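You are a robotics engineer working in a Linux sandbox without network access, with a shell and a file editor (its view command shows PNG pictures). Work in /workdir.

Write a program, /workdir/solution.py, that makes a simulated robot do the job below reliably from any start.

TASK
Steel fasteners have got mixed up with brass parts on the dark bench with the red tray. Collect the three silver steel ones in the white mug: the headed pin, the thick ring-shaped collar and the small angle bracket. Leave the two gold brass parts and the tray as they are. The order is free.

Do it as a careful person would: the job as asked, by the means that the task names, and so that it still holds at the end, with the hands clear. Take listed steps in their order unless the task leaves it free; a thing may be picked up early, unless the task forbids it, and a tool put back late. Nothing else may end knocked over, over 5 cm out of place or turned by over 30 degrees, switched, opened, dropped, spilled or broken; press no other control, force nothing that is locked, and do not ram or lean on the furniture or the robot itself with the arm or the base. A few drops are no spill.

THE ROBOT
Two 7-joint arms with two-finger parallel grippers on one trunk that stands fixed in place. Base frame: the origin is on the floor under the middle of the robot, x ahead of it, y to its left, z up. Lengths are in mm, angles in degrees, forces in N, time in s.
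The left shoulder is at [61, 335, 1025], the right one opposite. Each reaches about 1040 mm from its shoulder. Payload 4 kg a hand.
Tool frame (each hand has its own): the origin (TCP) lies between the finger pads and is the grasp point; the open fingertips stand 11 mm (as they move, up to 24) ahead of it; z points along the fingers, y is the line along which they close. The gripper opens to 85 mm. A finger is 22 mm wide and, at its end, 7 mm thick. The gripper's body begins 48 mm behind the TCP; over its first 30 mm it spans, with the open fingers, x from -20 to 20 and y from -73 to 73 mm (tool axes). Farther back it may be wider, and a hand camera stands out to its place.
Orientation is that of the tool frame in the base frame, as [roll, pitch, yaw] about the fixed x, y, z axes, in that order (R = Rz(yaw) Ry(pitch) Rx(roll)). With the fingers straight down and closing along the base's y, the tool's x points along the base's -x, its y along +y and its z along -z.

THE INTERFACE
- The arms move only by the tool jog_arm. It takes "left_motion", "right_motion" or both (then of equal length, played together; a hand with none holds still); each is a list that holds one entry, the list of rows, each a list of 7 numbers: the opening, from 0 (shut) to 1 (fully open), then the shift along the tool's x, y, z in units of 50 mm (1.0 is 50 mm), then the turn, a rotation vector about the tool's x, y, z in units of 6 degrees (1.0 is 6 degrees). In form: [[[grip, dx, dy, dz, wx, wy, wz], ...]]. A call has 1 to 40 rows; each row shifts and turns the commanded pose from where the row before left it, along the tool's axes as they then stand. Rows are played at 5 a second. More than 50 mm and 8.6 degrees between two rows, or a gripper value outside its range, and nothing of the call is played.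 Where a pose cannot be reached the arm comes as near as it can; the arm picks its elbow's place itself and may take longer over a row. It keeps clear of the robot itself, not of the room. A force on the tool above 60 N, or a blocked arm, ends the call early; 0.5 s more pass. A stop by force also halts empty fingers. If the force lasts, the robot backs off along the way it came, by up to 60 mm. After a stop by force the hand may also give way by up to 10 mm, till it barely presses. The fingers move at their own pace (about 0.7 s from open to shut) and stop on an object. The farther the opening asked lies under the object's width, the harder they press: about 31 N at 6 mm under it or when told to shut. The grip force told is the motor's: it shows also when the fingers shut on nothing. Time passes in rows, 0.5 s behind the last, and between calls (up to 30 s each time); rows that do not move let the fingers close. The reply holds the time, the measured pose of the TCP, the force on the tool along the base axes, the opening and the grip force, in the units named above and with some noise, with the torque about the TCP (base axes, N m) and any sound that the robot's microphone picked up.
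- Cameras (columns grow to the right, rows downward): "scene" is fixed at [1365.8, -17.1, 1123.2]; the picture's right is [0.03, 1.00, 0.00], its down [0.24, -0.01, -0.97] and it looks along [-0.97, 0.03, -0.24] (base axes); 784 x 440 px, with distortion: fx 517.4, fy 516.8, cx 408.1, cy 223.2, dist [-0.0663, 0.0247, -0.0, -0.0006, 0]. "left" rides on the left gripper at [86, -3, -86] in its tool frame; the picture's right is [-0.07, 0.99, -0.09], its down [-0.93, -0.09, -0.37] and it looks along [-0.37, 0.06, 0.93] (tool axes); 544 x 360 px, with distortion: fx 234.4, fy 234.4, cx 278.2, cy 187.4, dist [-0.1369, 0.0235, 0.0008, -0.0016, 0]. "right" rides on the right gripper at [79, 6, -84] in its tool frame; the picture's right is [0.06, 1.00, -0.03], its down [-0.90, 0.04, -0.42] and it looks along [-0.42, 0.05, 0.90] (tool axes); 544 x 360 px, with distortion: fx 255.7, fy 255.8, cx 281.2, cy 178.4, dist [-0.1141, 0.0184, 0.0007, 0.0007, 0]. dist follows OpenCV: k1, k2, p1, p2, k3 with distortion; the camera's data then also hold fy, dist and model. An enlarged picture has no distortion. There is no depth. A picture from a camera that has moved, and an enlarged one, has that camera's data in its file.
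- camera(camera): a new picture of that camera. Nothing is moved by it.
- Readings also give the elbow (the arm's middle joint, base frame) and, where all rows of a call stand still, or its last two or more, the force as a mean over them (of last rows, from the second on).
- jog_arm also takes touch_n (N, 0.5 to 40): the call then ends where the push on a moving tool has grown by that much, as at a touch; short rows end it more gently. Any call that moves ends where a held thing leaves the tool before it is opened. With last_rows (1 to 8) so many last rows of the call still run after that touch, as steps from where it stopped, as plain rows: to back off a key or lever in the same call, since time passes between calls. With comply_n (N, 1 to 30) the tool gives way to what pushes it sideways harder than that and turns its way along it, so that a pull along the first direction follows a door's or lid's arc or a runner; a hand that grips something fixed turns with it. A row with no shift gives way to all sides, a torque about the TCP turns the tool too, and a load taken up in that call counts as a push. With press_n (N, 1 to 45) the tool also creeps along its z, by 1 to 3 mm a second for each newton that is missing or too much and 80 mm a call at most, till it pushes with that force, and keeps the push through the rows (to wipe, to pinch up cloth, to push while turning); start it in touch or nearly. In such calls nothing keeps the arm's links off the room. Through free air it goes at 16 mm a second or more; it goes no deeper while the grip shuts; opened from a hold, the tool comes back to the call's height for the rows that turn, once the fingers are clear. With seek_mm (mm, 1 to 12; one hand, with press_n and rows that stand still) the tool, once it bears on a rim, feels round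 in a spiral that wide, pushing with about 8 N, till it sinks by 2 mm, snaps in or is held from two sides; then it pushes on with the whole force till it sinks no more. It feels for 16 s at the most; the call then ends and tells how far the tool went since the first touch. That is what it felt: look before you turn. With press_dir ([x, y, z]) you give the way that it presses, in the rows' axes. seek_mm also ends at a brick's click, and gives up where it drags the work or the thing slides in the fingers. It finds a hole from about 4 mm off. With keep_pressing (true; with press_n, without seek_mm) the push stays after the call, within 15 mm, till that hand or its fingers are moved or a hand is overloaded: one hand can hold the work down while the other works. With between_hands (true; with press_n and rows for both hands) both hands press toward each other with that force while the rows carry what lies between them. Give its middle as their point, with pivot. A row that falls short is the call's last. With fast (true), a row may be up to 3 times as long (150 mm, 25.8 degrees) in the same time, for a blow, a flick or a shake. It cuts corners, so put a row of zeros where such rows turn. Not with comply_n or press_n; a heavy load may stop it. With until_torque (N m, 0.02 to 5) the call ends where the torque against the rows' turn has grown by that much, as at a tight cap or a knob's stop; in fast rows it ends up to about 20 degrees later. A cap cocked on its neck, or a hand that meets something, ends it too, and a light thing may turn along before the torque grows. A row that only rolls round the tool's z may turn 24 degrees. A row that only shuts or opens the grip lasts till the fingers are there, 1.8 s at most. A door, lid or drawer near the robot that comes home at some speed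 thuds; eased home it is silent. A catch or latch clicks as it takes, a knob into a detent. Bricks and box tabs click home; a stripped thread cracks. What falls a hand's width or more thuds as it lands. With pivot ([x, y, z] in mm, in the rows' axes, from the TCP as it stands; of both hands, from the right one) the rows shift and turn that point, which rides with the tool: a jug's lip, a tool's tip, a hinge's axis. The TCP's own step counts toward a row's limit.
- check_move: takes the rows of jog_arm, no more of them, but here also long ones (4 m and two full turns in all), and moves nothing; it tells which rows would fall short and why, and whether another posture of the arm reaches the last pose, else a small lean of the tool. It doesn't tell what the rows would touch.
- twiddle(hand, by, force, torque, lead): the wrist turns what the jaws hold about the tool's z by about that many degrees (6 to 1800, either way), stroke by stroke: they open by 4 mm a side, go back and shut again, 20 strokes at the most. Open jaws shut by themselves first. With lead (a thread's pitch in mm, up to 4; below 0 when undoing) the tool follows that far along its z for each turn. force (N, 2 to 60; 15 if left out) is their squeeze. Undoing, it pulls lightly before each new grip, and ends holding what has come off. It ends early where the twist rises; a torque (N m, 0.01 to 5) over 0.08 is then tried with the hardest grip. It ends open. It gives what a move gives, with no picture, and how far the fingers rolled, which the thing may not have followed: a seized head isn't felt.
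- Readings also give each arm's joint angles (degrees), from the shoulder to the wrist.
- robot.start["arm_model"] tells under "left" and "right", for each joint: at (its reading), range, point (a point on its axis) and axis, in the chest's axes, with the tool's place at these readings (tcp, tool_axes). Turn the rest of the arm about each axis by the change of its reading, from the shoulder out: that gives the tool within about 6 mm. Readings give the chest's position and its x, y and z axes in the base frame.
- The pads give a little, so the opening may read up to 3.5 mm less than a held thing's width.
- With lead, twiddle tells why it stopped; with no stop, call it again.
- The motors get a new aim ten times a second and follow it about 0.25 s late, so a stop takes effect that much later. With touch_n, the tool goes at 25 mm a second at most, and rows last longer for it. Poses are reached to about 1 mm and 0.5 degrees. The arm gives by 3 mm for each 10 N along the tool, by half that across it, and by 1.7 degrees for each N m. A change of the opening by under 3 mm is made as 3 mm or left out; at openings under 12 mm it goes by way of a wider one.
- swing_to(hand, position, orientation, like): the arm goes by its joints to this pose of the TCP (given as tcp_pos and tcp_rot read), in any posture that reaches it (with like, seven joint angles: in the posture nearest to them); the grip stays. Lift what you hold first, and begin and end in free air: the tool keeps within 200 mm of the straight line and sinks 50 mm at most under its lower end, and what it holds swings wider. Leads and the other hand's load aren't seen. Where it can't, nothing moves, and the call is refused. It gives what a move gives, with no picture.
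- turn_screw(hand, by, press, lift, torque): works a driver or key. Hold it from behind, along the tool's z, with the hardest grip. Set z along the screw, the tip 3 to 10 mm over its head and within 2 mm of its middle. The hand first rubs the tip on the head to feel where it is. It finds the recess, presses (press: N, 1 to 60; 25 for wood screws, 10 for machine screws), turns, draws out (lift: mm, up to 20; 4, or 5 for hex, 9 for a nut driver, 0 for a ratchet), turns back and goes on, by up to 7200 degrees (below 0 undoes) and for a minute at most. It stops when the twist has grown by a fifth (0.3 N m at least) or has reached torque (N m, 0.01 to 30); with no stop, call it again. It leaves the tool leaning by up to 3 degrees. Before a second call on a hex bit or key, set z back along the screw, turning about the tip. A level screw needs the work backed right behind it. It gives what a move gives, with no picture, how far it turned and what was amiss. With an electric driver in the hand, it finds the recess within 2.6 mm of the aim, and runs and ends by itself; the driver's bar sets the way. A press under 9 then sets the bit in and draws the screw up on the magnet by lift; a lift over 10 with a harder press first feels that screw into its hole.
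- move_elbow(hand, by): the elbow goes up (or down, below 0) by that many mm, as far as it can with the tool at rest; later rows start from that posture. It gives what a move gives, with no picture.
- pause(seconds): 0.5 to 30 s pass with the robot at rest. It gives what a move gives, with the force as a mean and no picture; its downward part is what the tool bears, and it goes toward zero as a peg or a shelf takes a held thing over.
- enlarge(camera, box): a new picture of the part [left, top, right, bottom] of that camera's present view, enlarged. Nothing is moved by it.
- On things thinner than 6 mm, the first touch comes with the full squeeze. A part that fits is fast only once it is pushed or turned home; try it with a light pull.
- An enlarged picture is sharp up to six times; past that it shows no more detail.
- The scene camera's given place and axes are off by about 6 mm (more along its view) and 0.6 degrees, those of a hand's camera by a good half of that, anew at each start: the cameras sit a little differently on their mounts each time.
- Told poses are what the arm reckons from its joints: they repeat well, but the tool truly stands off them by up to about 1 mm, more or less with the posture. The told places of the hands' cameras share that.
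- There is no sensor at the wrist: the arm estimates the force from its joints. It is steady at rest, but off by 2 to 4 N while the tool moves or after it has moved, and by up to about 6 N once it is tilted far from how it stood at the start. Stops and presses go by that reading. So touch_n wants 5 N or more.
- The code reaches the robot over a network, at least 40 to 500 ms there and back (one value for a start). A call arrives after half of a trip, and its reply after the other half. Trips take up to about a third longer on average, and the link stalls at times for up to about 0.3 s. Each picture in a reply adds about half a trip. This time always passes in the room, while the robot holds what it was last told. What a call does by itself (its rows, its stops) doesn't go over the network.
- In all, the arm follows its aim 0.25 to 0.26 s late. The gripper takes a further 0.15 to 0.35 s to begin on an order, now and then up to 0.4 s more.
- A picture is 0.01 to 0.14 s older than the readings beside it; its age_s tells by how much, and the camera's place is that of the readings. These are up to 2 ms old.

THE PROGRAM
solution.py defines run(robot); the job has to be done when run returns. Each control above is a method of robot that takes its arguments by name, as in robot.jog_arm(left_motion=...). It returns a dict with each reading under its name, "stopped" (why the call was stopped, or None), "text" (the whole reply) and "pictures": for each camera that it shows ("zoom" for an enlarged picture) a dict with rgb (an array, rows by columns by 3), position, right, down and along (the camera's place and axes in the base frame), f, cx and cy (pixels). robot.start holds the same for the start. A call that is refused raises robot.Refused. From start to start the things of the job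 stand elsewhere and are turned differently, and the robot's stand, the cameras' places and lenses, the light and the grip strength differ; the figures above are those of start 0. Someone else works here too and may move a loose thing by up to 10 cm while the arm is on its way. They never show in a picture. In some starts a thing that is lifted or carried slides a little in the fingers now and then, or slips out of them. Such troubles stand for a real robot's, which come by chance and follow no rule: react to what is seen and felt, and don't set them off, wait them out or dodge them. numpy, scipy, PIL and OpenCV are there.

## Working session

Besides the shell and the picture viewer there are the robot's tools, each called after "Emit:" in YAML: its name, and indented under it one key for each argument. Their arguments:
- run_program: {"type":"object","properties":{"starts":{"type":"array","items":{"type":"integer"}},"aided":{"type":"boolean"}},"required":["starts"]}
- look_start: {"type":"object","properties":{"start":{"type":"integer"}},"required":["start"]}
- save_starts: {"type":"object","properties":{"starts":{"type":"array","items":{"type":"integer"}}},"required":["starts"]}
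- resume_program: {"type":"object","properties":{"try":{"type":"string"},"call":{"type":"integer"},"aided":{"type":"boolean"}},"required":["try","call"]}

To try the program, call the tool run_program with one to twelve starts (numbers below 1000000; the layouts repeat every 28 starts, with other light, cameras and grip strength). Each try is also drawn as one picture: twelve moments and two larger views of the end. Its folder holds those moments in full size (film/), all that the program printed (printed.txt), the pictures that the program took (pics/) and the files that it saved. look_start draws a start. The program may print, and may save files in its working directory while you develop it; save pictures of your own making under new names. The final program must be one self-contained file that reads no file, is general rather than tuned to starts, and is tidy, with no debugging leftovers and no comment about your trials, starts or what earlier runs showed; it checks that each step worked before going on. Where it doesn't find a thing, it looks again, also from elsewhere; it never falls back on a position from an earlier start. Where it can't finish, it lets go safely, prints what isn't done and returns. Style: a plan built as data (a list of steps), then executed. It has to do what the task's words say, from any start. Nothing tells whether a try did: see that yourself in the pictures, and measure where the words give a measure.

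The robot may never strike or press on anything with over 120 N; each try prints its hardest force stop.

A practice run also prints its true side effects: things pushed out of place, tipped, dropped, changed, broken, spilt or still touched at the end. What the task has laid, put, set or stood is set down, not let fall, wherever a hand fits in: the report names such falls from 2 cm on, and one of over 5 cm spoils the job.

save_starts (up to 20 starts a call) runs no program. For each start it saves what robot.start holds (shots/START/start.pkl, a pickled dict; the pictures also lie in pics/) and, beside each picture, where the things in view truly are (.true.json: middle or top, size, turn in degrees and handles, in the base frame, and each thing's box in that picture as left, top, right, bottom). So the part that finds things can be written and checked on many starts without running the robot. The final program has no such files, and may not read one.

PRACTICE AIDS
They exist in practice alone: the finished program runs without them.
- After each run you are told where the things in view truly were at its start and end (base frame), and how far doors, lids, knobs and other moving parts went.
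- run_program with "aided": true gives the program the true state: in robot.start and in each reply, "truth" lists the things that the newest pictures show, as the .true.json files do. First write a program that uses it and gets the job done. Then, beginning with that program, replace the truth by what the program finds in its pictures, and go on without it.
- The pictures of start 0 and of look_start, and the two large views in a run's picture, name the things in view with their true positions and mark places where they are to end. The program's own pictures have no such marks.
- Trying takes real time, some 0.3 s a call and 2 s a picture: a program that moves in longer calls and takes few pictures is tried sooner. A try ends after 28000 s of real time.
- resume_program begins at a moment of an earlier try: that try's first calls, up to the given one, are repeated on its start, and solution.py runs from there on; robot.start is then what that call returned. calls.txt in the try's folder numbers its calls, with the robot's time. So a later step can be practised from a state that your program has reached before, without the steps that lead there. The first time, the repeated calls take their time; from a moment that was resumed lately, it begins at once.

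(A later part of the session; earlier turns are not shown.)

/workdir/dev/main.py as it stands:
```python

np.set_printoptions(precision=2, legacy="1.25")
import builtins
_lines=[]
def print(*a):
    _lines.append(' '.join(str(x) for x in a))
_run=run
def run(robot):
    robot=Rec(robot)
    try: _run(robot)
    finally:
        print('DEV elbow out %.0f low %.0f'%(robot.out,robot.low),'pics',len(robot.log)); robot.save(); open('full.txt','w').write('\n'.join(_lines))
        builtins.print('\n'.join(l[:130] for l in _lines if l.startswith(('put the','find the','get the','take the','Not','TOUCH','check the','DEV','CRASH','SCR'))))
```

```bash
cd /workdir && ls && ls src dev runs && cat build.sh && wc -l src/* && cat dev/scramble.py
```

```text
build.sh
dev
pics
runs
shots
solution.py
src
start0
dev:
_all.py
collect.py
collect2.py
ed.py
lib0.py
m.png
m0.png
m1.png
m2.png
main.py
mont.py
mounts.pkl
mounts2.pkl
off.py
rec.py
scramble.py
showlog.py
showpart.py
sliptest.py
stat.py
t1.py
t10.py
t11.py
t12.py
t13.py
t14.py
t15.py
t16.py
t17.py
t18.py
t19.py
t2.py
t20.py
t21.py
t22.py
t3.py
t4.py
t5.py
t6.py
t7.py
t8.py
t9.py

runs:
002_start1
003_start2
004_start5
005_start5
006_start5
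007_start3
007_start8
008_start10
008_start11
008_start12
008_start14
008_start6
009_start12
009_start8
010_start10
010_start2
010_start5
011_start2
012_start12
012_start14
012_start3
012_start8
013_start0
013_start1
013_start11
013_start13
013_start15
013_start9
014_start13
015_start30
015_start31
015_start39
015_start41
016_start28
016_start29
016_start32
016_start33
016_start34
016_start35
018_start36
018_start37
018_start38
018_start40
018_start42
018_start43

src:
10_base.py
12_shapes.py
15_view.py
20_arm.py
30_planner.py
40_job.py
#!/bin/sh
cd /workdir
if [ "$1" = final ]; then cat src/*.py | grep -v '# DEV$' > solution.py; else cat src/*.py dev/rec.py dev/main.py $1 > solution.py; fi
python -c "import ast;ast.parse(open('solution.py').read())" && wc -l solution.py
  118 src/10_base.py
  232 src/12_shapes.py
  293 src/15_view.py
  192 src/20_arm.py
  171 src/30_planner.py
  532 src/40_job.py
 1538 total

# dev harness: lets each part fall once, near the tray's wall or anywhere on its way
_carry=Job.carry; _done=set(); _rng=None
def carry(self,name):
    global _rng
    if _rng is None: _rng=np.random.default_rng(int(abs(self.robot.start['pictures']['left']['f'])*1000))
    if name in _done or not self.transfer.into_mug: return _carry(self,name)
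    _done.add(name); arm=self.arm
    stops=arm.between(arm.pose,self.above(self.transfer.drop),4,2,eased=False); at=lambda s:s(arm.load.pose.p)
    far=[s for s in stops if length((at(s)-self.mug.pose.p)[:2])>85 and all(length((at(s)-b.pose.p)[:2])>50 for b in self.brass)]
    wall=[s for s in far if 4<abs(self.beyond_tray(at(s))+2)<16]
    far=wall or far
    g=far[_rng.integers(len(far))].nudged(np.r_[0,0,0,_rng.normal(0,4,2),_rng.normal(0,10)])
    self.travel(g); print('SCR drop',name,g.p.round())
    arm.grip(60); self.last_seen[name]=arm.pose(arm.load.pose.p); arm.load=None
    raise Trouble('test drop')
Job.carry=carry
```

```bash
cd /workdir && cat src/40_job.py
```

```text
# ---------------------------------------------------------------- the job

# Poses from which the hands first look over the room: ahead, aside, height and forward lean.
LOOKOUTS = [(470, 260, 1130, 28), (600, 220, 1130, 40), (370, 280, 1150, 12), (470, 480, 1130, 30)]
PARKING = (310, 470, 1190, 0)
VIEW_HEIGHT, SWING_HEIGHT = 175.0, 240.0
GOOD_COST = 100.0
# How a part may have slid in the fingers: along the tool's x and z, and about its y.
SLIDES = [(0, 0, 0), (8, 0, 0), (-8, 0, 0), (0, 8, 0), (0, 3, 20), (0, 3, -20)]
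# Tries at lowering a part: to which side of the mug, and how far under the rim its middle has to come to rest.
LOWERINGS = [(0 * X, 14), (heading(0), 14), (heading(120), 12), (heading(240), 10), (0 * X, 2)]


def station(arm, ahead, aside, height, lean):
    return Pose(np.array([ahead, np.sign(arm.shoulder[1]) * aside, height]), attitude(-lean * Y, 0))


def passing(a, b, place):
    """How near the level way from a to b comes to a place."""
    way, to = (b - a)[:2], (place - a)[:2]
    return length(to - way * np.clip(dot(to, way) / (dot(way, way) + 1e-9), 0, 1))


def least_share(shape, pose):
    """The share of its edges that a part has to show; a round one on its side mirrors what it lies on."""
    return 0.43 if shape.round and abs(pose.R[2, 2]) < 0.3 else 0.58


class Job:
    """What is known of the bench, and the steps that the plan is made of. A step that fails raises Trouble."""

    def __init__(self, robot):
        self.robot = robot
        self.arms = [Arm(robot, side) for side in ("left", "right")]
        self.arm = None
        self.lookouts = deque(LOOKOUTS)
        self.overview = []
        self.tray = self.mug = self.bench = self.bottom = self.transfer = self.lifted = None
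        self.brass, self.parts, self.last_seen = [], {}, {}
        self.wanted = dict(STEEL)
        self.part_size = 1.0
        self.failed_picks = []

    # moving about

    def withdraw(self, arm, to):
        """Brings a hand straight up and then to one of its stations."""
        goal = station(arm, *to)
        if self.bench and arm.pose.p[2] < self.bench + SWING_HEIGHT:
            arm.play(arm.rows([arm.pose.at_height(self.bench + SWING_HEIGHT)], 20, 8))
        if length(arm.pose.p - goal.p) > 10 or turn_between(arm.pose, goal) > 5:
            arm.unwind(goal)

    def arms_in_turn(self):
        return sorted(self.arms, key=lambda arm: arm is not self.arm)

    def use(self, arm):
        for other in self.arms:
            if other is not arm:
                self.withdraw(other, PARKING)
        self.arm = arm

    def over_mug_top(self, pose):
        return self.bench + self.mug.shape.height + HEADROOM + self.arm.hang(pose)

    def route(self, *goals):
        """The way through the goals: up, across above the mug's top, and down to the last one."""
        arm = self.arm
        stops = [arm.pose, *goals]
        height = max(self.over_mug_top(pose) for a, b in zip(stops, stops[1:]) for pose in arm.between(a, b, 100, 10))
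        across = [pose.at_height(max(height, pose.p[2])) for pose in stops]
        return across[int(height < arm.pose.p[2] + 2):] + [goals[-1]] * int(height > goals[-1].p[2])

    def travel(self, *goals, **options):
        route = self.route(*goals)
        if not self.arm.can_follow(route):
            raise Trouble(f"the {self.arm.side} arm can't get there")
        self.arm.move(*route, **options)

    def beyond_tray(self, places):
        return (abs(self.tray.pose.inverse()(places)) - TRAY.SIZE / 2)[..., :2].max(axis=-1)

    def ground(self, place):
        """The point of the tray's floor or of the bench under a place."""
        return np.r_[place[:2], self.bench + (self.beyond_tray(place) < 0) * TRAY.WALL]

    def viewpoint(self, target, distance, earlier, screens, steep):
        """A pose with a view of a place from as near above it as can be, and from another side than the earlier
        ones. The farther the place lies from the tray and the mug, the higher the hand stays."""
        arm = self.arm
        height = self.bench + VIEW_HEIGHT + np.clip(passing(self.tray.pose.p, self.mug.pose.p, target) - 100, 0, 80)
        lean_x, lean_y, yaw, aside = grid(range(-50, 51, 10), range(-50, 51, 10), range(0, 360, 15), (-.4, 0, .4)).T
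        axes = attitude(np.outer(lean_x, X) + np.outer(lean_y, Y), yaw)
        sights = -rotated(axes @ arm.eye.R, unit(np.outer(aside, X) + Z - 0.25 * Y))
        offsets = axes @ arm.eye.p
        ranges = np.maximum(distance, (height + offsets[:, 2] - target[2]) / np.maximum(sights[:, 2], 0.1))
        poses = Pose(target + sights * ranges[:, None] - offsets, axes)
        costs = steep * angle(sights, Z) + 0.05 * ranges + arm.strain(poses) + 0.05 * turn_between(poses, arm.pose)
        costs += sum(2 * np.maximum(32 - angle(sights, view.pose.p - target), 0) for view in earlier)
        costs += sum(20 * shape.hit(at.inverse()(spot), sights @ at.R)
                     for shape, at in screens for spot in target + 9 * heading(np.arange(0, 360, 120)))
        return next((poses[i] for i in np.argsort(costs)[[0, 2, 6, 15, 40, 90]]
                     if costs[i] < np.inf and sights[i, 2] > 0.4 and arm.can_follow(self.route(poses[i]))), None)

    def look_at(self, target, radius, distance, earlier=(), screens=(), steep=0.6):
        for arm in [self.arm] if self.arm.load else self.arms_in_turn():
            self.use(arm)
            pose = self.viewpoint(target, distance, earlier, screens, steep)
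            if pose:
                arm.move(*self.route(pose))
                arm.raise_elbow()
                return arm.look(target, radius, screens)
        raise Trouble("no hand can get a view")

    # finding the tray and the mug

    def get_ready(self):
        for arm in self.arms:
            self.withdraw(arm, self.lookouts[0])
            arm.calibrate()

    def look_around(self):
        for arm in self.arms:
            self.withdraw(arm, self.lookouts[0])
        self.lookouts.rotate(-1)
        self.overview = [arm.look() for arm in self.arms] + self.overview[:2]

    def find_tray(self):
        rough = spot_tray(self.overview + [View(self.robot.start["pictures"]["scene"])])
        found = rough and fit(self.overview, TRAY, rough, level=20, height=20, size=0.01, reaches=(25, 12, 6, 4))
        print("TRAYFIT", found and (found.pose.p, found.share, found.size))  # DEV
        if not found or np.count_nonzero(found.share > 0.55) < 2:
            raise Trouble("the red tray is not in sight")
        self.tray, self.bench = Thing(TRAY, found.pose), found.pose.p[2]

    def find_mug(self):
        for rough in list(filter(self.looks_like_mug, spot_mugs(self.overview, self.tray.pose.p, 540))):
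            self.mug = Thing(MUG, rough)
            self.use(min(self.arms, key=lambda arm: length(arm.shoulder - rough.p)))
            if self.measure_mug(rough):
                return
        raise Trouble("the white mug is not in sight")

    def looks_like_mug(self, rough):
        """Tests a likely spot on enlarged pictures, before a hand goes there."""
        views = [arm.look(rough(MUG.height * Z), 85) for arm in self.arms]
        print("MUGLIKE", [fit_mug([view], rough).share for view in views])  # DEV
        return any(fit_mug([view], rough).share[0] > 0.5 for view in views)

    def measure_mug(self, rough):
        """Takes the mug's place, size and handle from two close pictures; False if it isn't there."""
        views = []
        for _ in range(2):
            views.append(self.look_at(rough(MUG.height * Z), 85, 200, views))
        found = fit_mug(views, rough)
        print("MUGFIT", found.pose.p, found.share, found.size)  # DEV
        if found.share.min() < 0.55:
            return False
        self.mug = Thing(Mug(found.size), spot_handle(views[0], found.pose))
        self.bench = found.pose.p[2]
        return True

    def follow_mug(self, view):
        """Corrects the mug's place by a picture. If it has gone, seeks it round about and gives False."""
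        found = fit([view], *self.mug, height=0.7, yaw=0.01, reaches=(5, 3, 1.5))
        print("MUGSEEN", found.pose.p - self.mug.pose.p, found.share, found.due)  # DEV
        if found.share[0] > 0.6 and found.shown[0] > 60:
            self.mug = self.mug._replace(pose=found.pose)
            return True
        views = []
        for _ in range(3):
            views.append(self.look_at(self.mug.pose.p, 300, 400, views))
            if any(self.measure_mug(rough) for rough in spot_mugs(views, self.mug.pose.p, 240)):
                return False
        raise Trouble("the mug is no longer in sight")

    def rim(self):
        return self.mug.pose(self.mug.shape.height * Z)

    def look_into_mug(self):
        for _ in range(3):
            view = self.look_at(self.rim(), 60, 200, steep=3.0)
            if self.follow_mug(view):
                return mug_bottom(view, self.mug.pose)
        raise Trouble("the mug does not stay put")

    def is_in_mug(self, place):
        return length((place - self.rim())[:2]) < self.mug.shape.bore and place[2] < self.rim()[2]

    # finding the parts

    def survey(self, place, earlier=()):
        """Looks over a patch of the bench and notes the brass parts on it."""
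        view = self.look_at(self.ground(place) + 15 * Z, 160, 320, earlier, [self.mug])
        seen = [self.ground(spot) for spot in spot_brass(view, self.ground(place), 170)]
        unseen = [thing for thing in self.brass
                  if length(thing.pose.p - place) > 150 or not view.shows(thing.pose(26 * Z))]
        self.brass = unseen + [Thing(BRASS, Pose(spot)) for spot in seen]
        return view

    def sightings(self, view, name, place, half, askew=False):
        """Poses, the likeliest first, in which a survey seems to show the part: clear of the tray's wall, unless askew."""
        for score, pose in spot_part(view, STEEL[name], self.ground(place), half):
            beyond = self.beyond_tray(pose(STEEL[name].corners))
            if score > 13 and (askew or beyond.min() > -5 or beyond.max() < 1):
                print("GUESS", name, round(score), pose.p, askew)  # DEV
                yield pose

    def survey_tray(self):
        view = self.survey(self.tray.pose.p)
        found = fit([view], TRAY, self.tray.pose.at_height(self.bench), level=10, reaches=(20, 10, 5, 3))
        if found.share[0] > 0.5:
            self.tray = Thing(TRAY, found.pose)
        self.parts = {}
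        for name, shape in self.wanted.items():
            for pose in self.sightings(view, name, self.tray.pose.p, 145):
                if not any(overlaps(view, Thing(shape, pose), other) for other in self.parts.values()):
                    self.parts[name] = Thing(shape, pose)
                    break
        print("BRASS", len(self.brass), "tray", found.pose.p, found.share)  # DEV

    def inspect(self, name, place, askew=False):
        """Fits the wanted parts to close pictures from two or three sides; True if the named one lies there."""
        ground, views, guesses = self.ground(place), [], []
        give = dict(height=8, tilt=10, yaw=8, reaches=(5, 3, 2, 1.2)) if askew else dict(height=1.2, size=0.02)
        for _ in range(3):
            view = self.look_at(ground + 15 * Z, 75 if askew else 55, 215, views, [self.mug, self.tray] + self.brass)
            views.append(view)
            sight = (view.pose.p - ground) / (view.pose.p - ground)[2]
            guesses += [(shape, pose.shifted(rise * sight)) for other, shape in self.wanted.items()
                        for _, pose in islice(spot_part(view, shape, ground, 30, askew), 6 if other == name else 1)
                        for rise in ((0, 14, 28) if askew else (0,))]
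            fits = sorted((fit(views, *guess, **give) for guess in guesses), key=lambda f: -f.score)
            guesses = [(f.shape, f.pose) for f in fits[:20]]
            best = next((f for f in fits if f.shape is STEEL[name]), None)
            print("INSPECT", name, len(views), best and (round(best.score), best.share, round(best.size, 3)), askew)  # DEV
            if not best or best.share.max() < 0.75 * least_share(best.shape, best.pose):
                return False
            rival = max((f.score for f in fits if length(f.pose.p - best.pose.p) < 22
                         and not (f.shape is best.shape and f.shape.lies_alike(f.pose, best.pose))), default=0)
            print("   rival", round(rival))  # DEV
            if len(views) > 1 + askew and best.share.mean() > 0.65 and rival < 0.85 * best.score:
                break
        if best.share.mean() < least_share(best.shape, best.pose) + 0.05 * askew or rival > best.score:
            return False
        self.parts[name], self.part_size = Thing(best.shape, best.pose), best.size
        self.robot.check(name, best.pose)  # DEV
        return True

    def seek(self, name, view, place, refuted, most, askew=False):
        """Inspects the spots in a survey that look most like the part; True if it lies at one of them."""
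        for pose in islice(self.sightings(view, name, place, 170, askew), most):
            if all(length(pose.p - other) > 20 for other in refuted):
                refuted.append(pose.p)
                with suppress(Trouble):
                    if self.inspect(name, pose.p, askew):
                        return True
        return False

    def find_part(self, name):
        """Looks in the tray, then where the part was seen last, then from other sides and all round."""
        self.survey_tray()
        if name in self.parts and self.inspect(name, self.parts.pop(name).pose.p):
            return
        middle = (self.tray.pose.p + self.mug.pose.p) / 2
        last = self.last_seen.get(name, middle)
        near = [(place, []) for place in (last, self.tray.pose.p, self.mug.pose.p)]
        around = [] if self.is_in_mug(last) else [(middle + 210 * way, []) for way in heading(np.arange(30, 360, 60))]
        refuted = {False: [], True: []}
        for places, askew in ((near, False), (near, True), (around, False)):
            for place, views in places:
                with suppress(Trouble):
                    views.append(self.survey(place, views))
                    if self.seek(name, views[-1], place, refuted[askew], 4, askew):
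                        return
        if not self.is_in_mug(last):
            raise DeadEnd(f"the {name} is nowhere in sight")
        del self.wanted[name]

    def check_bench(self):
        """Looks over the tray and round the mug; a steel part that still lies there is wanted again."""
        left_out, self.wanted = set(self.wanted), dict(STEEL)
        for place in (self.tray.pose.p, self.mug.pose.p):
            with suppress(Trouble):
                view = self.survey(place)
                left_out |= {name for name in STEEL.keys() - left_out if self.seek(name, view, place, [], 2)}
        self.wanted = {name: shape for name, shape in STEEL.items() if name in left_out}
        self.last_seen = {name: self.parts[name].pose.p for name in left_out & self.parts.keys()}

    # moving a part

    def check_mug(self, name):
        """Looks into the mug. If the part has been lifted since the last look and now shows there, it is in."""
        bottom = self.look_into_mug()
        if self.lifted == name and has_new_edges(bottom, self.bottom):
            del self.wanted[name]
        self.bottom, self.lifted = bottom, None

    def choose_transfer(self, name):
        """Straight into the mug if that goes well; else first to a better place on the tray."""
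        part = self.parts[name].pose
        others = [thing for other, thing in self.parts.items() if other != name]
        planner = Planner(name, self.arms_in_turn(), self.mug, [self.tray, self.mug] + self.brass + others)
        spots = [self.ground(spot) for spot in self.tray.pose(grid([0, 40, -40, 80], [40, 0, -40], [0]))]
        choices = (planner.deliveries(part, GOOD_COST), planner.shifts(part, spots, GOOD_COST - 10),
                   planner.deliveries(part), planner.shifts(part, spots))
        for way in chain.from_iterable(islice(filter(self.is_untried, ways), 8) for ways in choices):
            self.failed_picks.append(way.pick)
            self.use(way.arm)
            print("WAY", name, way.arm.side, round(way.cost), way.into_mug, way.grip.width, way.opening, way.arm.coordinates(way.pick), way.arm.coordinates(way.drop))  # DEV
            if way.arm.can_follow(self.route(stand_off(way.pick)) + [way.pick, self.above(way.pick),
                                                                     self.above(way.drop), way.drop]):
                self.transfer = way
                return
        self.failed_picks.clear()
        raise Trouble(f"no way to take the {name}")

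    def is_untried(self, way):
        return all(length(way.pick.p - pick.p) > 5 or turn_between(way.pick, pick) > 12 for pick in self.failed_picks)

    def above(self, pose):
        return pose.at_height(max(pose.p[2], self.over_mug_top(pose)))

    def reach_for(self, name):
        """Comes down beside the part, sees that it is still there, and puts the fingers round it."""
        arm, way = self.arm, self.transfer
        arm.opening = way.opening
        self.travel(self.above(stand_off(way.pick)))
        if not arm.feel(stand_off(way.pick), 5):
            raise Trouble(f"something is in the way above the {name}")
        part = self.parts[name]
        view = arm.look(part.pose.p, 50, [self.mug, self.tray] + self.brass)
        others = [pose for _, pose in islice(spot_part(view, part.shape, self.ground(part.pose.p), 30), 3)]
        found = best_fit([view], part.shape, [part.pose] + others, level=2, height=1, yaw=3, scale=self.part_size)
        print("LAST", found.pose.p - part.pose.p, found.share)  # DEV
        self.robot.check(name, found.pose)  # DEV
        if found.share[0] < 0.8 * least_share(*part) or not part.shape.lies_alike(found.pose, part.pose):
            raise Trouble(f"the {name} is no longer where it was")
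        pick = way.pick.shifted(found.pose.p - part.pose.p)
        self.transfer = replace(way, pick=pick)
        if not arm.feel(pick, 4):
            raise Trouble(f"the fingers met something beside the {name}")
        if not arm.reply["stopped"]:
            arm.settle(pick)

    def take(self, name):
        arm, way = self.arm, self.transfer
        width = arm.grip(0)
        if width < 0.8 or abs(width - way.grip.width) > 1.2 + 0.1 * way.grip.width:
            arm.grip(way.opening)
            raise Trouble(f"the fingers shut to {width:.1f} mm, which is not the {name}")
        self.failed_picks.clear()
        arm.load, self.lifted = way.grip.load, name
        self.last_seen[name] = self.parts.pop(name).pose.p
        arm.move(self.above(way.pick), step=20)

    def carry(self, name):
        """Brings the part above its goal, by a way that doesn't lead over the brass parts."""
        start, goal = self.arm.pose, self.above(self.transfer.drop)
        aside = unit(np.cross(goal.p - start.p, Z))

        def risk(via):
            near = [min(passing(start.p, via, at.p), passing(via, goal.p, at.p)) for _, at in self.brass]
            off_tray = length((via - self.tray.pose.p)[:2])
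            return length(via - start.p) + length(goal.p - via) + 0.5 * off_tray - 3 * min(near + [55])

        via = min((start.p + share * (goal.p - start.p) + offset * aside
                   for share, offset in grid([0.2, 0.35, 0.5], range(-80, 81, 20))), key=risk)
        stops = self.arm.between(start, goal, 10, 5)
        via = Pose(via, min(stops, key=lambda stop: length(stop.p - via)).R)
        self.travel(*[via] * int(passing(start.p, goal.p, via.p) > 10 and self.arm.strain(via) < np.inf), goal, step=30)

    def aim(self, name, aside):
        """Sees how the part now sits in the fingers and where the mug is; gives the pose for letting go."""
        arm = self.arm
        for _ in range(4):
            shape, held = arm.load
            view = arm.look((self.rim() + arm.pose(held.p)) / 2, 62)
            own = view.screens.pop()
            slid = [own.pose.nudged(np.array([x, 0, z, 0, about, 0]), arm.pose.R) for x, z, about in SLIDES]
            found = best_fit([view], shape, slid, level=2, height=0.3, tilt=1, yaw=4, reaches=(5, 3, 2, 1.2),
                             size=0.005, scale=self.part_size, axes=np.roll(arm.pose.R, 1, axis=1))
            print("HELD", name, (arm.pose.inverse() @ found.pose).p - held.p, turn_between(found.pose, own.pose), found.share)  # DEV
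            self.robot.check(name, found.pose)  # DEV
            if found.share[0] > 0.45:
                arm.load = Thing(shape, arm.pose.inverse() @ found.pose)
            view.screens.append(Thing(shape, arm.pose @ arm.load.pose))
            in_place = self.follow_mug(view)
            self.robot.check("mug", self.mug.pose)  # DEV
            costs, poses = drops(arm, Grip(arm.load, round(arm.width + 0.2, 1)), self.mug, aside)
            if costs.min(initial=np.inf) == np.inf:
                raise Trouble(f"the {name} does not go into the mug as it is held")
            drop = poses[np.argmin(costs + 0.25 * turn_between(poses, arm.pose))]
            print("AIM", costs.min(), arm.coordinates(drop), turn_between(drop, arm.pose), drop.p - arm.pose.p)  # DEV
            close = in_place and turn_between(drop, arm.pose) < 12 and length((drop.p - arm.pose.p)[:2]) < 10
            self.travel(self.above(drop))
            if close:
                break
        arm.settle(self.above(drop))
        return drop

    def lower(self, name):
        """Lowers the part by touch till it rests or the fingers go no deeper."""
        arm = self.arm
        if not self.transfer.into_mug:
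            arm.feel(self.transfer.drop, 4)
            if arm.pose.p[2] > self.transfer.drop.p[2] + 12:
                raise Trouble(f"the {name} met something on its way down")
            return
        for aside, depth in LOWERINGS:
            arrived = arm.feel(self.aim(name, aside), 2.5)
            print("LOWERED", arrived, arm.pose(arm.load.pose.p) - self.rim())  # DEV
            if arrived or arm.pose(arm.load.pose.p)[2] < self.rim()[2] - depth:
                return
            arm.move(self.above(arm.pose), step=10)
        raise Trouble(f"the {name} catches on the mug")

    def open_in_mug(self):
        """Opens only as far as the mug allows; fingers that stand near its wall open towards its middle."""
        arm = self.arm

        def has_room(opening):
            fingers = arm.pose(gripper(round(opening)).skin) - self.rim()
            return np.all(length(fingers[fingers[:, 2] < 0, :2]) < self.mug.shape.bore - 0.8)

        arm.grip(next(filter(has_room, arm.width + np.array([8, 6, 4.5])), arm.width + 3.3))
        inward = np.clip(dot((self.rim() - arm.pose(15 * Z))[:2], arm.pose.R[:2, 1]) / 3, -2.5, 2.5)
        for _ in range(2 if abs(inward) > 1.5 and arm.width < 32 else 0):
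            arm.feel(arm.pose @ Pose(inward * Y), 1.5)
            arm.grip(arm.opening + 2 * abs(inward))
        print("OPENED", arm.opening, arm.width, inward, arm.reply[arm.side + "_ft_force"], arm.reply[arm.side + "_grip_force"])  # DEV
        if arm.width < arm.opening - 1:
            print("TOUCH jam", arm.width, arm.opening)  # DEV
            arm.grip(arm.width - 3.3)

    def let_go(self, name):
        """Opens, draws the fingers away and feels that they are empty."""
        arm = self.arm
        self.last_seen[name] = arm.pose(arm.load.pose.p)
        if self.transfer.into_mug:
            self.open_in_mug()
        else:
            arm.grip(self.transfer.opening)
        load, top, arm.load = arm.load, self.above(arm.pose), None
        arm.move(top, step=6)
        if arm.grip(0) > 0.8:
            arm.load = load
            raise Trouble(f"the {name} is still between the fingers")
        arm.opening = FULL_OPEN

    def confirm(self, name):
        if not self.transfer.into_mug:
            raise Trouble(f"the {name} was set down to be taken anew")
        self.check_mug(name)
        if name in self.wanted:
            raise Trouble(f"the {name} does not show in the mug")

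    def recover(self):
        """Lifts the hand clear; what it still holds goes back to where it was taken."""
        arm = self.arm
        if arm is None:
            return
        arm.reply = self.robot.pause(seconds=1)
        if arm.load and arm.width > 0.8:
            with suppress(Trouble):
                self.travel(self.above(self.transfer.pick))
            with suppress(Trouble):
                arm.feel(arm.pose.at_height(self.transfer.pick.p[2]), 4)
            arm.grip(self.transfer.opening)
        if arm.load:
            self.last_seen[self.lifted], arm.load = arm.pose(arm.load.pose.p), None
        self.withdraw(arm, LOOKOUTS[0])
        arm.grip(FULL_OPEN)

    def clear_hands(self):
        self.use(None)


# ---------------------------------------------------------------- the plan

@dataclass
class Task:
    """Steps that are tried again from the first when one of them fails."""
    title: str
    steps: list
    tries: int
    part: str = ""


def make_plan():
    steps = [Job.check_mug, Job.find_part, Job.choose_transfer, Job.reach_for, Job.take, Job.carry,
             Job.lower, Job.let_go, Job.confirm]
    collect = [Task(f"put the {name} in the mug", steps, 8, name) for name in STEEL]
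    return [Task("get the hands ready", [Job.get_ready], 2),
            Task("find the tray and the mug", [Job.look_around, Job.find_tray, Job.find_mug], len(LOOKOUTS)),
            *collect,
            Task("check the bench", [Job.check_bench], 2),
            *collect,
            Task("take the hands away", [Job.clear_hands], 2)]


def carry_out(job, task):
    for _ in range(task.tries):
        try:
            for step in task.steps:
                if not task.part or task.part in job.wanted:
                    print("--", round(job.robot.last["time_s"]), step.__name__, task.part)  # DEV
                    step(job, *[task.part] * bool(task.part))
            return True
        except Exception as trouble:
            if not isinstance(trouble, Trouble): print("CRASH", traceback.format_exc())  # DEV
            print(f"{task.title}: {trouble}")
            with suppress(Trouble, job.robot.Refused):
                job.recover()
            if isinstance(trouble, DeadEnd):
                break
    return False


def run(robot):
    job = Job(robot)
    *tasks, leave = make_plan()
    for task in tasks:
        if not carry_out(job, task) and not task.part:
            print("Not done:", task.title)
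            break
    if not carry_out(job, leave):
        print("Not done:", leave.title)
    for name in job.wanted:
        print(f"Not done: the {name} is not in the mug")
    if not job.wanted:
        print("The pin, the collar and the bracket are in the mug.")
```

```bash
cd /workdir && cat src/10_base.py src/12_shapes.py
```

```text
from collections import deque, namedtuple
from contextlib import suppress
from dataclasses import dataclass, field, replace
from functools import lru_cache
from itertools import chain, islice, product

import cv2
import numpy as np
from scipy.ndimage import map_coordinates
from scipy.optimize import least_squares
from scipy.spatial.transform import Rotation

X, Y, Z = np.eye(3)
FULL_OPEN = 85.0


class Trouble(Exception):
    """A step did not work."""


class DeadEnd(Trouble):
    """Trying again at once would not help."""


# ---------------------------------------------------------------- geometry

def turn(vector):
    """Rotation matrix (or matrices) of a rotation vector in degrees."""
    return Rotation.from_rotvec(vector, degrees=True).as_matrix()


def turn_vector(matrix):
    return Rotation.from_matrix(matrix).as_rotvec(degrees=True)


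def rotated(matrix, v):
    return v @ matrix.T if matrix.ndim == 2 else (matrix @ v[..., None])[..., 0]


def unit(v):
    return v / np.maximum(np.linalg.norm(v, axis=-1, keepdims=True), 1e-9)


def length(v):
    return np.linalg.norm(v, axis=-1)


def dot(a, b):
    return np.sum(a * b, axis=-1)


def angle(a, b):
    return np.degrees(np.arccos(np.clip(dot(unit(a), unit(b)), -1, 1)))


def swing(a, b):
    """Rotation vector of the shortest turn from direction a to direction b."""
    return unit(np.cross(a, b)) * np.asarray(angle(a, b))[..., None]


def heading(degrees):
    a = np.radians(degrees)
    return np.stack([np.cos(a), np.sin(a), 0 * a], axis=-1)


def grid(*axes):
    return np.stack(np.meshgrid(*axes, indexing="ij"), axis=-1).reshape(-1, len(axes)).astype(float)


@dataclass(frozen=True, eq=False)
class Pose:
    """A place p and axes R; both may be stacks of many."""
    p: np.ndarray = field(default_factory=lambda: np.zeros(3))
    R: np.ndarray = field(default_factory=lambda: np.eye(3))

    def __call__(self, points):
        return rotated(self.R, points) + self.p

    def __matmul__(self, other):
        return Pose(self(other.p), self.R @ other.R)

    def __getitem__(self, index):
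        return Pose(self.p[index], self.R[index])

    def inverse(self):
        back = self.R.swapaxes(-1, -2)
        return Pose(-rotated(back, self.p), back)

    def shifted(self, by):
        return Pose(self.p + by, self.R)

    def at_height(self, z):
        return self.shifted(Z * (z - self.p[2]))

    def nudged(self, six, axes=np.eye(3)):
        return Pose(self.p + axes @ six[:3], turn(axes @ six[3:6]) @ self.R)


def stacked(poses):
    return Pose(np.reshape([pose.p for pose in poses], (-1, 3)), np.reshape([pose.R for pose in poses], (-1, 3, 3)))


def turn_between(a, b):
    """The angle between the axes of two poses."""
    return np.degrees(np.arccos(np.clip((np.sum(a.R * b.R, axis=(-1, -2)) - 1) / 2, -1, 1)))


def attitude(lean, yaw):
    """Tool axes: fingers down, tool x at the heading yaw, then leant by a level rotation vector."""
    return turn(lean) @ turn(np.multiply.outer(yaw, Z)) @ turn(180 * X)


def leans(most, step):
    """Level rotation vectors up to that many degrees."""
    steps = np.arange(-(most // step), most // step + 1) * step
    vectors = grid(steps, steps, [0])
    return vectors[length(vectors) <= most]


# ---------------------------------------------------------------- shapes

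def line_samples(a, b, spacing):
    count = max(int(length(b - a) / spacing), 1)
    return a + np.outer((np.arange(count) + 0.5) / count, b - a), np.tile(unit(b - a), (count, 1))


def circle_samples(radius, z, spacing):
    round_about = np.linspace(0, 360, max(int(2 * np.pi * radius / spacing), 6), endpoint=False)
    return radius * heading(round_about) + z * Z, heading(round_about + 90)


def spread(a, b, spacing):
    return np.linspace(a, b, int(np.ceil((b - a) / spacing)) + 1)


def joined(samples):
    return tuple(np.concatenate(column) for column in zip(*samples))


def slab(starts, rays, low, high):
    """The stretch of each ray that lies between two planes."""
    rays = np.where(abs(rays) < 1e-9, 1e-9, rays)
    a, b = (low + 0.1 - starts) / rays, (high - 0.1 - starts) / rays
    return np.minimum(a, b), np.maximum(a, b)


class Box:
    def __init__(self, a, b):
        self.low, self.high = np.minimum(a, b).astype(float), np.maximum(a, b).astype(float)
        self.corners = grid(*zip(self.low, self.high))

    def creases(self, spacing):
        return [line_samples(a, b, spacing) for a, b in product(self.corners, repeat=2)
                if np.count_nonzero(b - a) == 1 and (b - a).sum() > spacing]

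    def contours(self, eye, up, spacing):
        return []

    def skin(self, spacing):
        points = grid(*(spread(a, b, spacing) for a, b in zip(self.low, self.high)))
        return points[np.any((points == self.low) | (points == self.high), axis=1)]

    def distance(self, points):
        return length(points - np.clip(points, self.low, self.high))

    def crossing(self, starts, rays):
        enter, leave = slab(starts, rays, self.low, self.high)
        return enter.max(axis=-1), leave.min(axis=-1)


class Drum:
    """An upright cylinder, perhaps with a bore and with chamfered ends."""

    def __init__(self, radius, low, high, bore=0.0, chamfer=0.0):
        self.radius, self.low, self.high, self.bore, self.chamfer = radius, low, high, bore, chamfer
        self.corners = joined(circle_samples(radius, z, radius / 4) for z in (low, high))[0]

    def creases(self, spacing):
        return [circle_samples(self.bore, z, spacing) for z in (self.low, self.high) if self.bore]

    def contours(self, eye, up, spacing):
        """The rims and the flanks; on a drum that lies, also the lines along which it mirrors the horizon."""
        edges = [circle_samples(self.radius - self.chamfer, z, spacing) if (eye[2] - z) * out > 0
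                 else circle_samples(self.radius, z - out * self.chamfer, spacing)
                 for z, out in ((self.low, -1), (self.high, 1))]
        normals, facing = [], unit(eye * [1, 1, 0])
        if length(eye[:2]) > 1.5 * self.radius:
            aside = np.degrees(np.arccos(self.radius / length(eye[:2])))
            normals += [turn(s * aside * Z) @ facing for s in (1, -1)]
        if dot(up, facing) > 0.75:
            normals += [unit(facing + s * np.cross(up, Z) + 0.2 * up * [1, 1, 0]) for s in (1, -1)]
        feet = [self.radius * normal for normal in normals]
        return edges + [line_samples(foot + self.low * Z, foot + self.high * Z, spacing) for foot in feet]

    def skin(self, spacing):
        return joined(circle_samples(r, z, spacing) for r in spread(self.bore, self.radius, spacing)
                      for z in spread(self.low, self.high, spacing) if r == self.radius or z in (self.low, self.high))[0]

    def distance(self, points):
        z = points[..., 2]
        return np.hypot(np.maximum(length(points[..., :2]) - self.radius, 0), z - np.clip(z, self.low, self.high))

    def crossing(self, starts, rays):
        enter, leave = slab(starts[..., 2], rays[..., 2], self.low, self.high)
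        starts, rays = starts[..., :2], rays[..., :2]
        speed = dot(rays, rays) + 1e-12
        middle = -dot(starts, rays) / speed
        half = np.sqrt(np.maximum(middle ** 2 - (dot(starts, starts) - (self.radius - 0.1) ** 2) / speed, 0))
        return np.maximum(enter, middle - half), np.minimum(leave, middle + half)


class Shape:
    """A thing made of boxes and drums. downs: its directions that can point down when it lies at rest."""

    def __init__(self, solids, downs=(-Z,), spacing=1.5):
        self.solids, self.spacing = solids, spacing
        self.downs = unit(np.array(downs, float))
        self.creases = [edge for solid in solids for edge in solid.creases(spacing)]
        self.corners = np.concatenate([solid.corners for solid in solids])
        self.skin = np.concatenate([solid.skin(2 * spacing) for solid in solids])
        self.round = all(isinstance(solid, Drum) for solid in solids)

    def clearance(self, points):
        return min(solid.distance(points).min(initial=np.inf) for solid in self.solids)

    def hit(self, starts, rays, near=0.0, far=np.inf):
        hits = False
        for solid in self.solids:
            enter, leave = solid.crossing(starts, rays)
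            hits = hits | (np.minimum(leave, far) > np.maximum(enter, near))
        return hits

    def edges(self, eye, up):
        """Points and directions of the edges that show from a place, all in the shape's frame."""
        contours = [edge for solid in self.solids for edge in solid.contours(eye, up, self.spacing)]
        points, tangents = joined(self.creases + contours)
        seen = ~self.hit(points, unit(eye - points))
        return points[seen], tangents[seen]

    def contrast(self, step):
        """How much a step in colour across an edge looks like an edge of this thing."""
        return length(step)

    def lies_alike(self, a, b):
        """Whether the shape fills nearly the same space in two poses."""
        points = (a.inverse() @ b)(self.corners)
        return np.min([solid.distance(points) for solid in self.solids], axis=0).max() < 5

    def rests(self, askew):
        """Poses at rest on a level plane through the origin; askew: at any tilt, as when leaning on something."""
        sides = Box((-2, -2, -2), (2, 2, 2)).skin(1)
        if self.round:
            sides = np.roll(heading(np.arange(0, 181, 18)), -1, axis=1)
        for down in unit(sides) if askew else self.downs:
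            base = turn(swing(down + 1e-6 * X, -Z))
            for yaw in [0] if self.round and abs(down[2]) > 0.99 else range(0, 360, 12 if askew else 9):
                yield Pose(Z * (self.corners @ down).max(), turn(yaw * Z) @ base)


class Tray(Shape):
    """The tray is known by its red outline; the edges run so that their normals point into it."""
    SIZE, WALL = np.array([260.0, 180.0, 30.0]), 4.0

    def __init__(self):
        x, y, z = self.SIZE * [0.5, 0.5, 1]
        self.block = Shape([Box((-x, -y, 0), (x, y, z))], spacing=6)
        walls = [Box((s * x, -y, 0), (s * (x - self.WALL), y, z)) for s in (1, -1)]
        walls += [Box((-x, s * y, 0), (x, s * (y - self.WALL), z)) for s in (1, -1)]
        super().__init__(walls + [Box((-x, -y, 0), (x, y, self.WALL))], spacing=6)

    def edges(self, eye, up):
        points, tangents = joined(self.block.creases)
        rays = unit(points - eye)
        across = np.cross(rays, tangents)
        ahead, behind = (self.block.hit(points + s * across, rays, near=-np.inf) for s in (1, -1))
        return points[ahead != behind], (tangents * np.where(ahead, 1, -1)[:, None])[ahead != behind]

    def contrast(self, step):
        return step[..., 0] - step[..., 1]


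class Mug(Shape):
    """The mug is known by its bright rounded lip; the edges' normals point into the lip."""

    def __init__(self, size=1.0):
        self.radius, self.height, self.bore, self.depth = size * np.array([40.0, 96.0, 34.7, 89.0])
        super().__init__([Drum(self.radius, 0, self.height), Box((0, -10, 0), (80, 10, 88))], spacing=2)

    def edges(self, eye, up):
        lip = 2.0
        points, tangents = circle_samples(self.radius - lip, self.height - lip, self.spacing)
        rays = unit(points - eye)
        outward = dot(rays, np.cross(tangents, Z))
        tangents = -tangents * np.sign(outward)[:, None]
        points = points - lip * unit(np.cross(rays, tangents))
        return points[abs(outward) > 0.03], tangents[abs(outward) > 0.03]

    def contrast(self, step):
        return step.sum(axis=-1) / np.sqrt(3)


def tip_reach(opening):
    """How far the fingertips stand ahead of the TCP; the fingers swing on links of 57.5 mm."""
    return np.sqrt(57.5 ** 2 - (opening / 2 - 5.8) ** 2) - 32.7


class PadSides(Shape):
    """The pale sides of the two finger pads that face the hand camera, in the tool frame."""

    def __init__(self, opening):
        inner, tip = opening / 2, tip_reach(opening)
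        super().__init__([Box((10.5, s * (inner + 1.8), tip - 37.7), (10.5, s * (inner + 6.9), tip - 3.4))
                          for s in (1, -1)], spacing=1)
        loops = [side.corners[[1, 3, 2, 0, 1]] for side in self.solids]
        self.outline = joined(line_samples(a, b, self.spacing) for loop in loops for a, b in zip(loop, loop[1:]))

    def edges(self, eye, up):
        return self.outline

    def contrast(self, step):
        return step[..., 1]


@lru_cache(maxsize=None)
def gripper(opening):
    """The gripper in the tool frame: pads, finger backs, knuckles, links and body."""
    inner, tip = opening / 2, tip_reach(opening)
    solids = [Drum(47, -260, -95), Box((-38, -38, -95), (38, 38, -64)), Box((-70, -25, -115), (0, 25, -65))]
    for s in (1, -1):
        solids += [Box((-11, s * inner, tip), (11, s * (inner + 7.5), tip - 38)),
                   Box((-7.5, s * inner, tip - 3), (7.5, s * (inner + 13.7), tip - 38)),
                   Box((-14, s * inner, tip - 38), (14, s * (inner + 20), tip - 43)),
                   Box((-15, s * inner, tip - 43), (15, s * (inner + 33), tip - 56)),
                   Box((-20, s * inner, tip - 56), (20, s * min(inner + 50, 75), -48)),
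                   Box((-20, 0, -48), (20, s * 73, -95))]
    return Shape(solids, spacing=4)


CAMERA = Shape([Box((55, -30, -175), (115, 30, -65))], spacing=6)
TRAY, MUG = Tray(), Mug()
BRASS = Shape([Drum(14, 0, 32)])
STEEL = {
    "bracket": Shape([Box((-26, -20, -12), (26, 20, -10)), Box((-26, 18, -12), (26, 20, 12))],
                     downs=[-Z, Y, X, -X, (0, -22, 38)]),
    "collar": Shape([Drum(18, -9, 9, bore=7.2, chamfer=1)], downs=[-Z, X]),
    "pin": Shape([Drum(13, -20, -12, chamfer=1.5), Drum(7, -13, 20, chamfer=1.5)], downs=[-Z, (32, 0, 6)]),
}
Thing = namedtuple("Thing", "shape pose")
```

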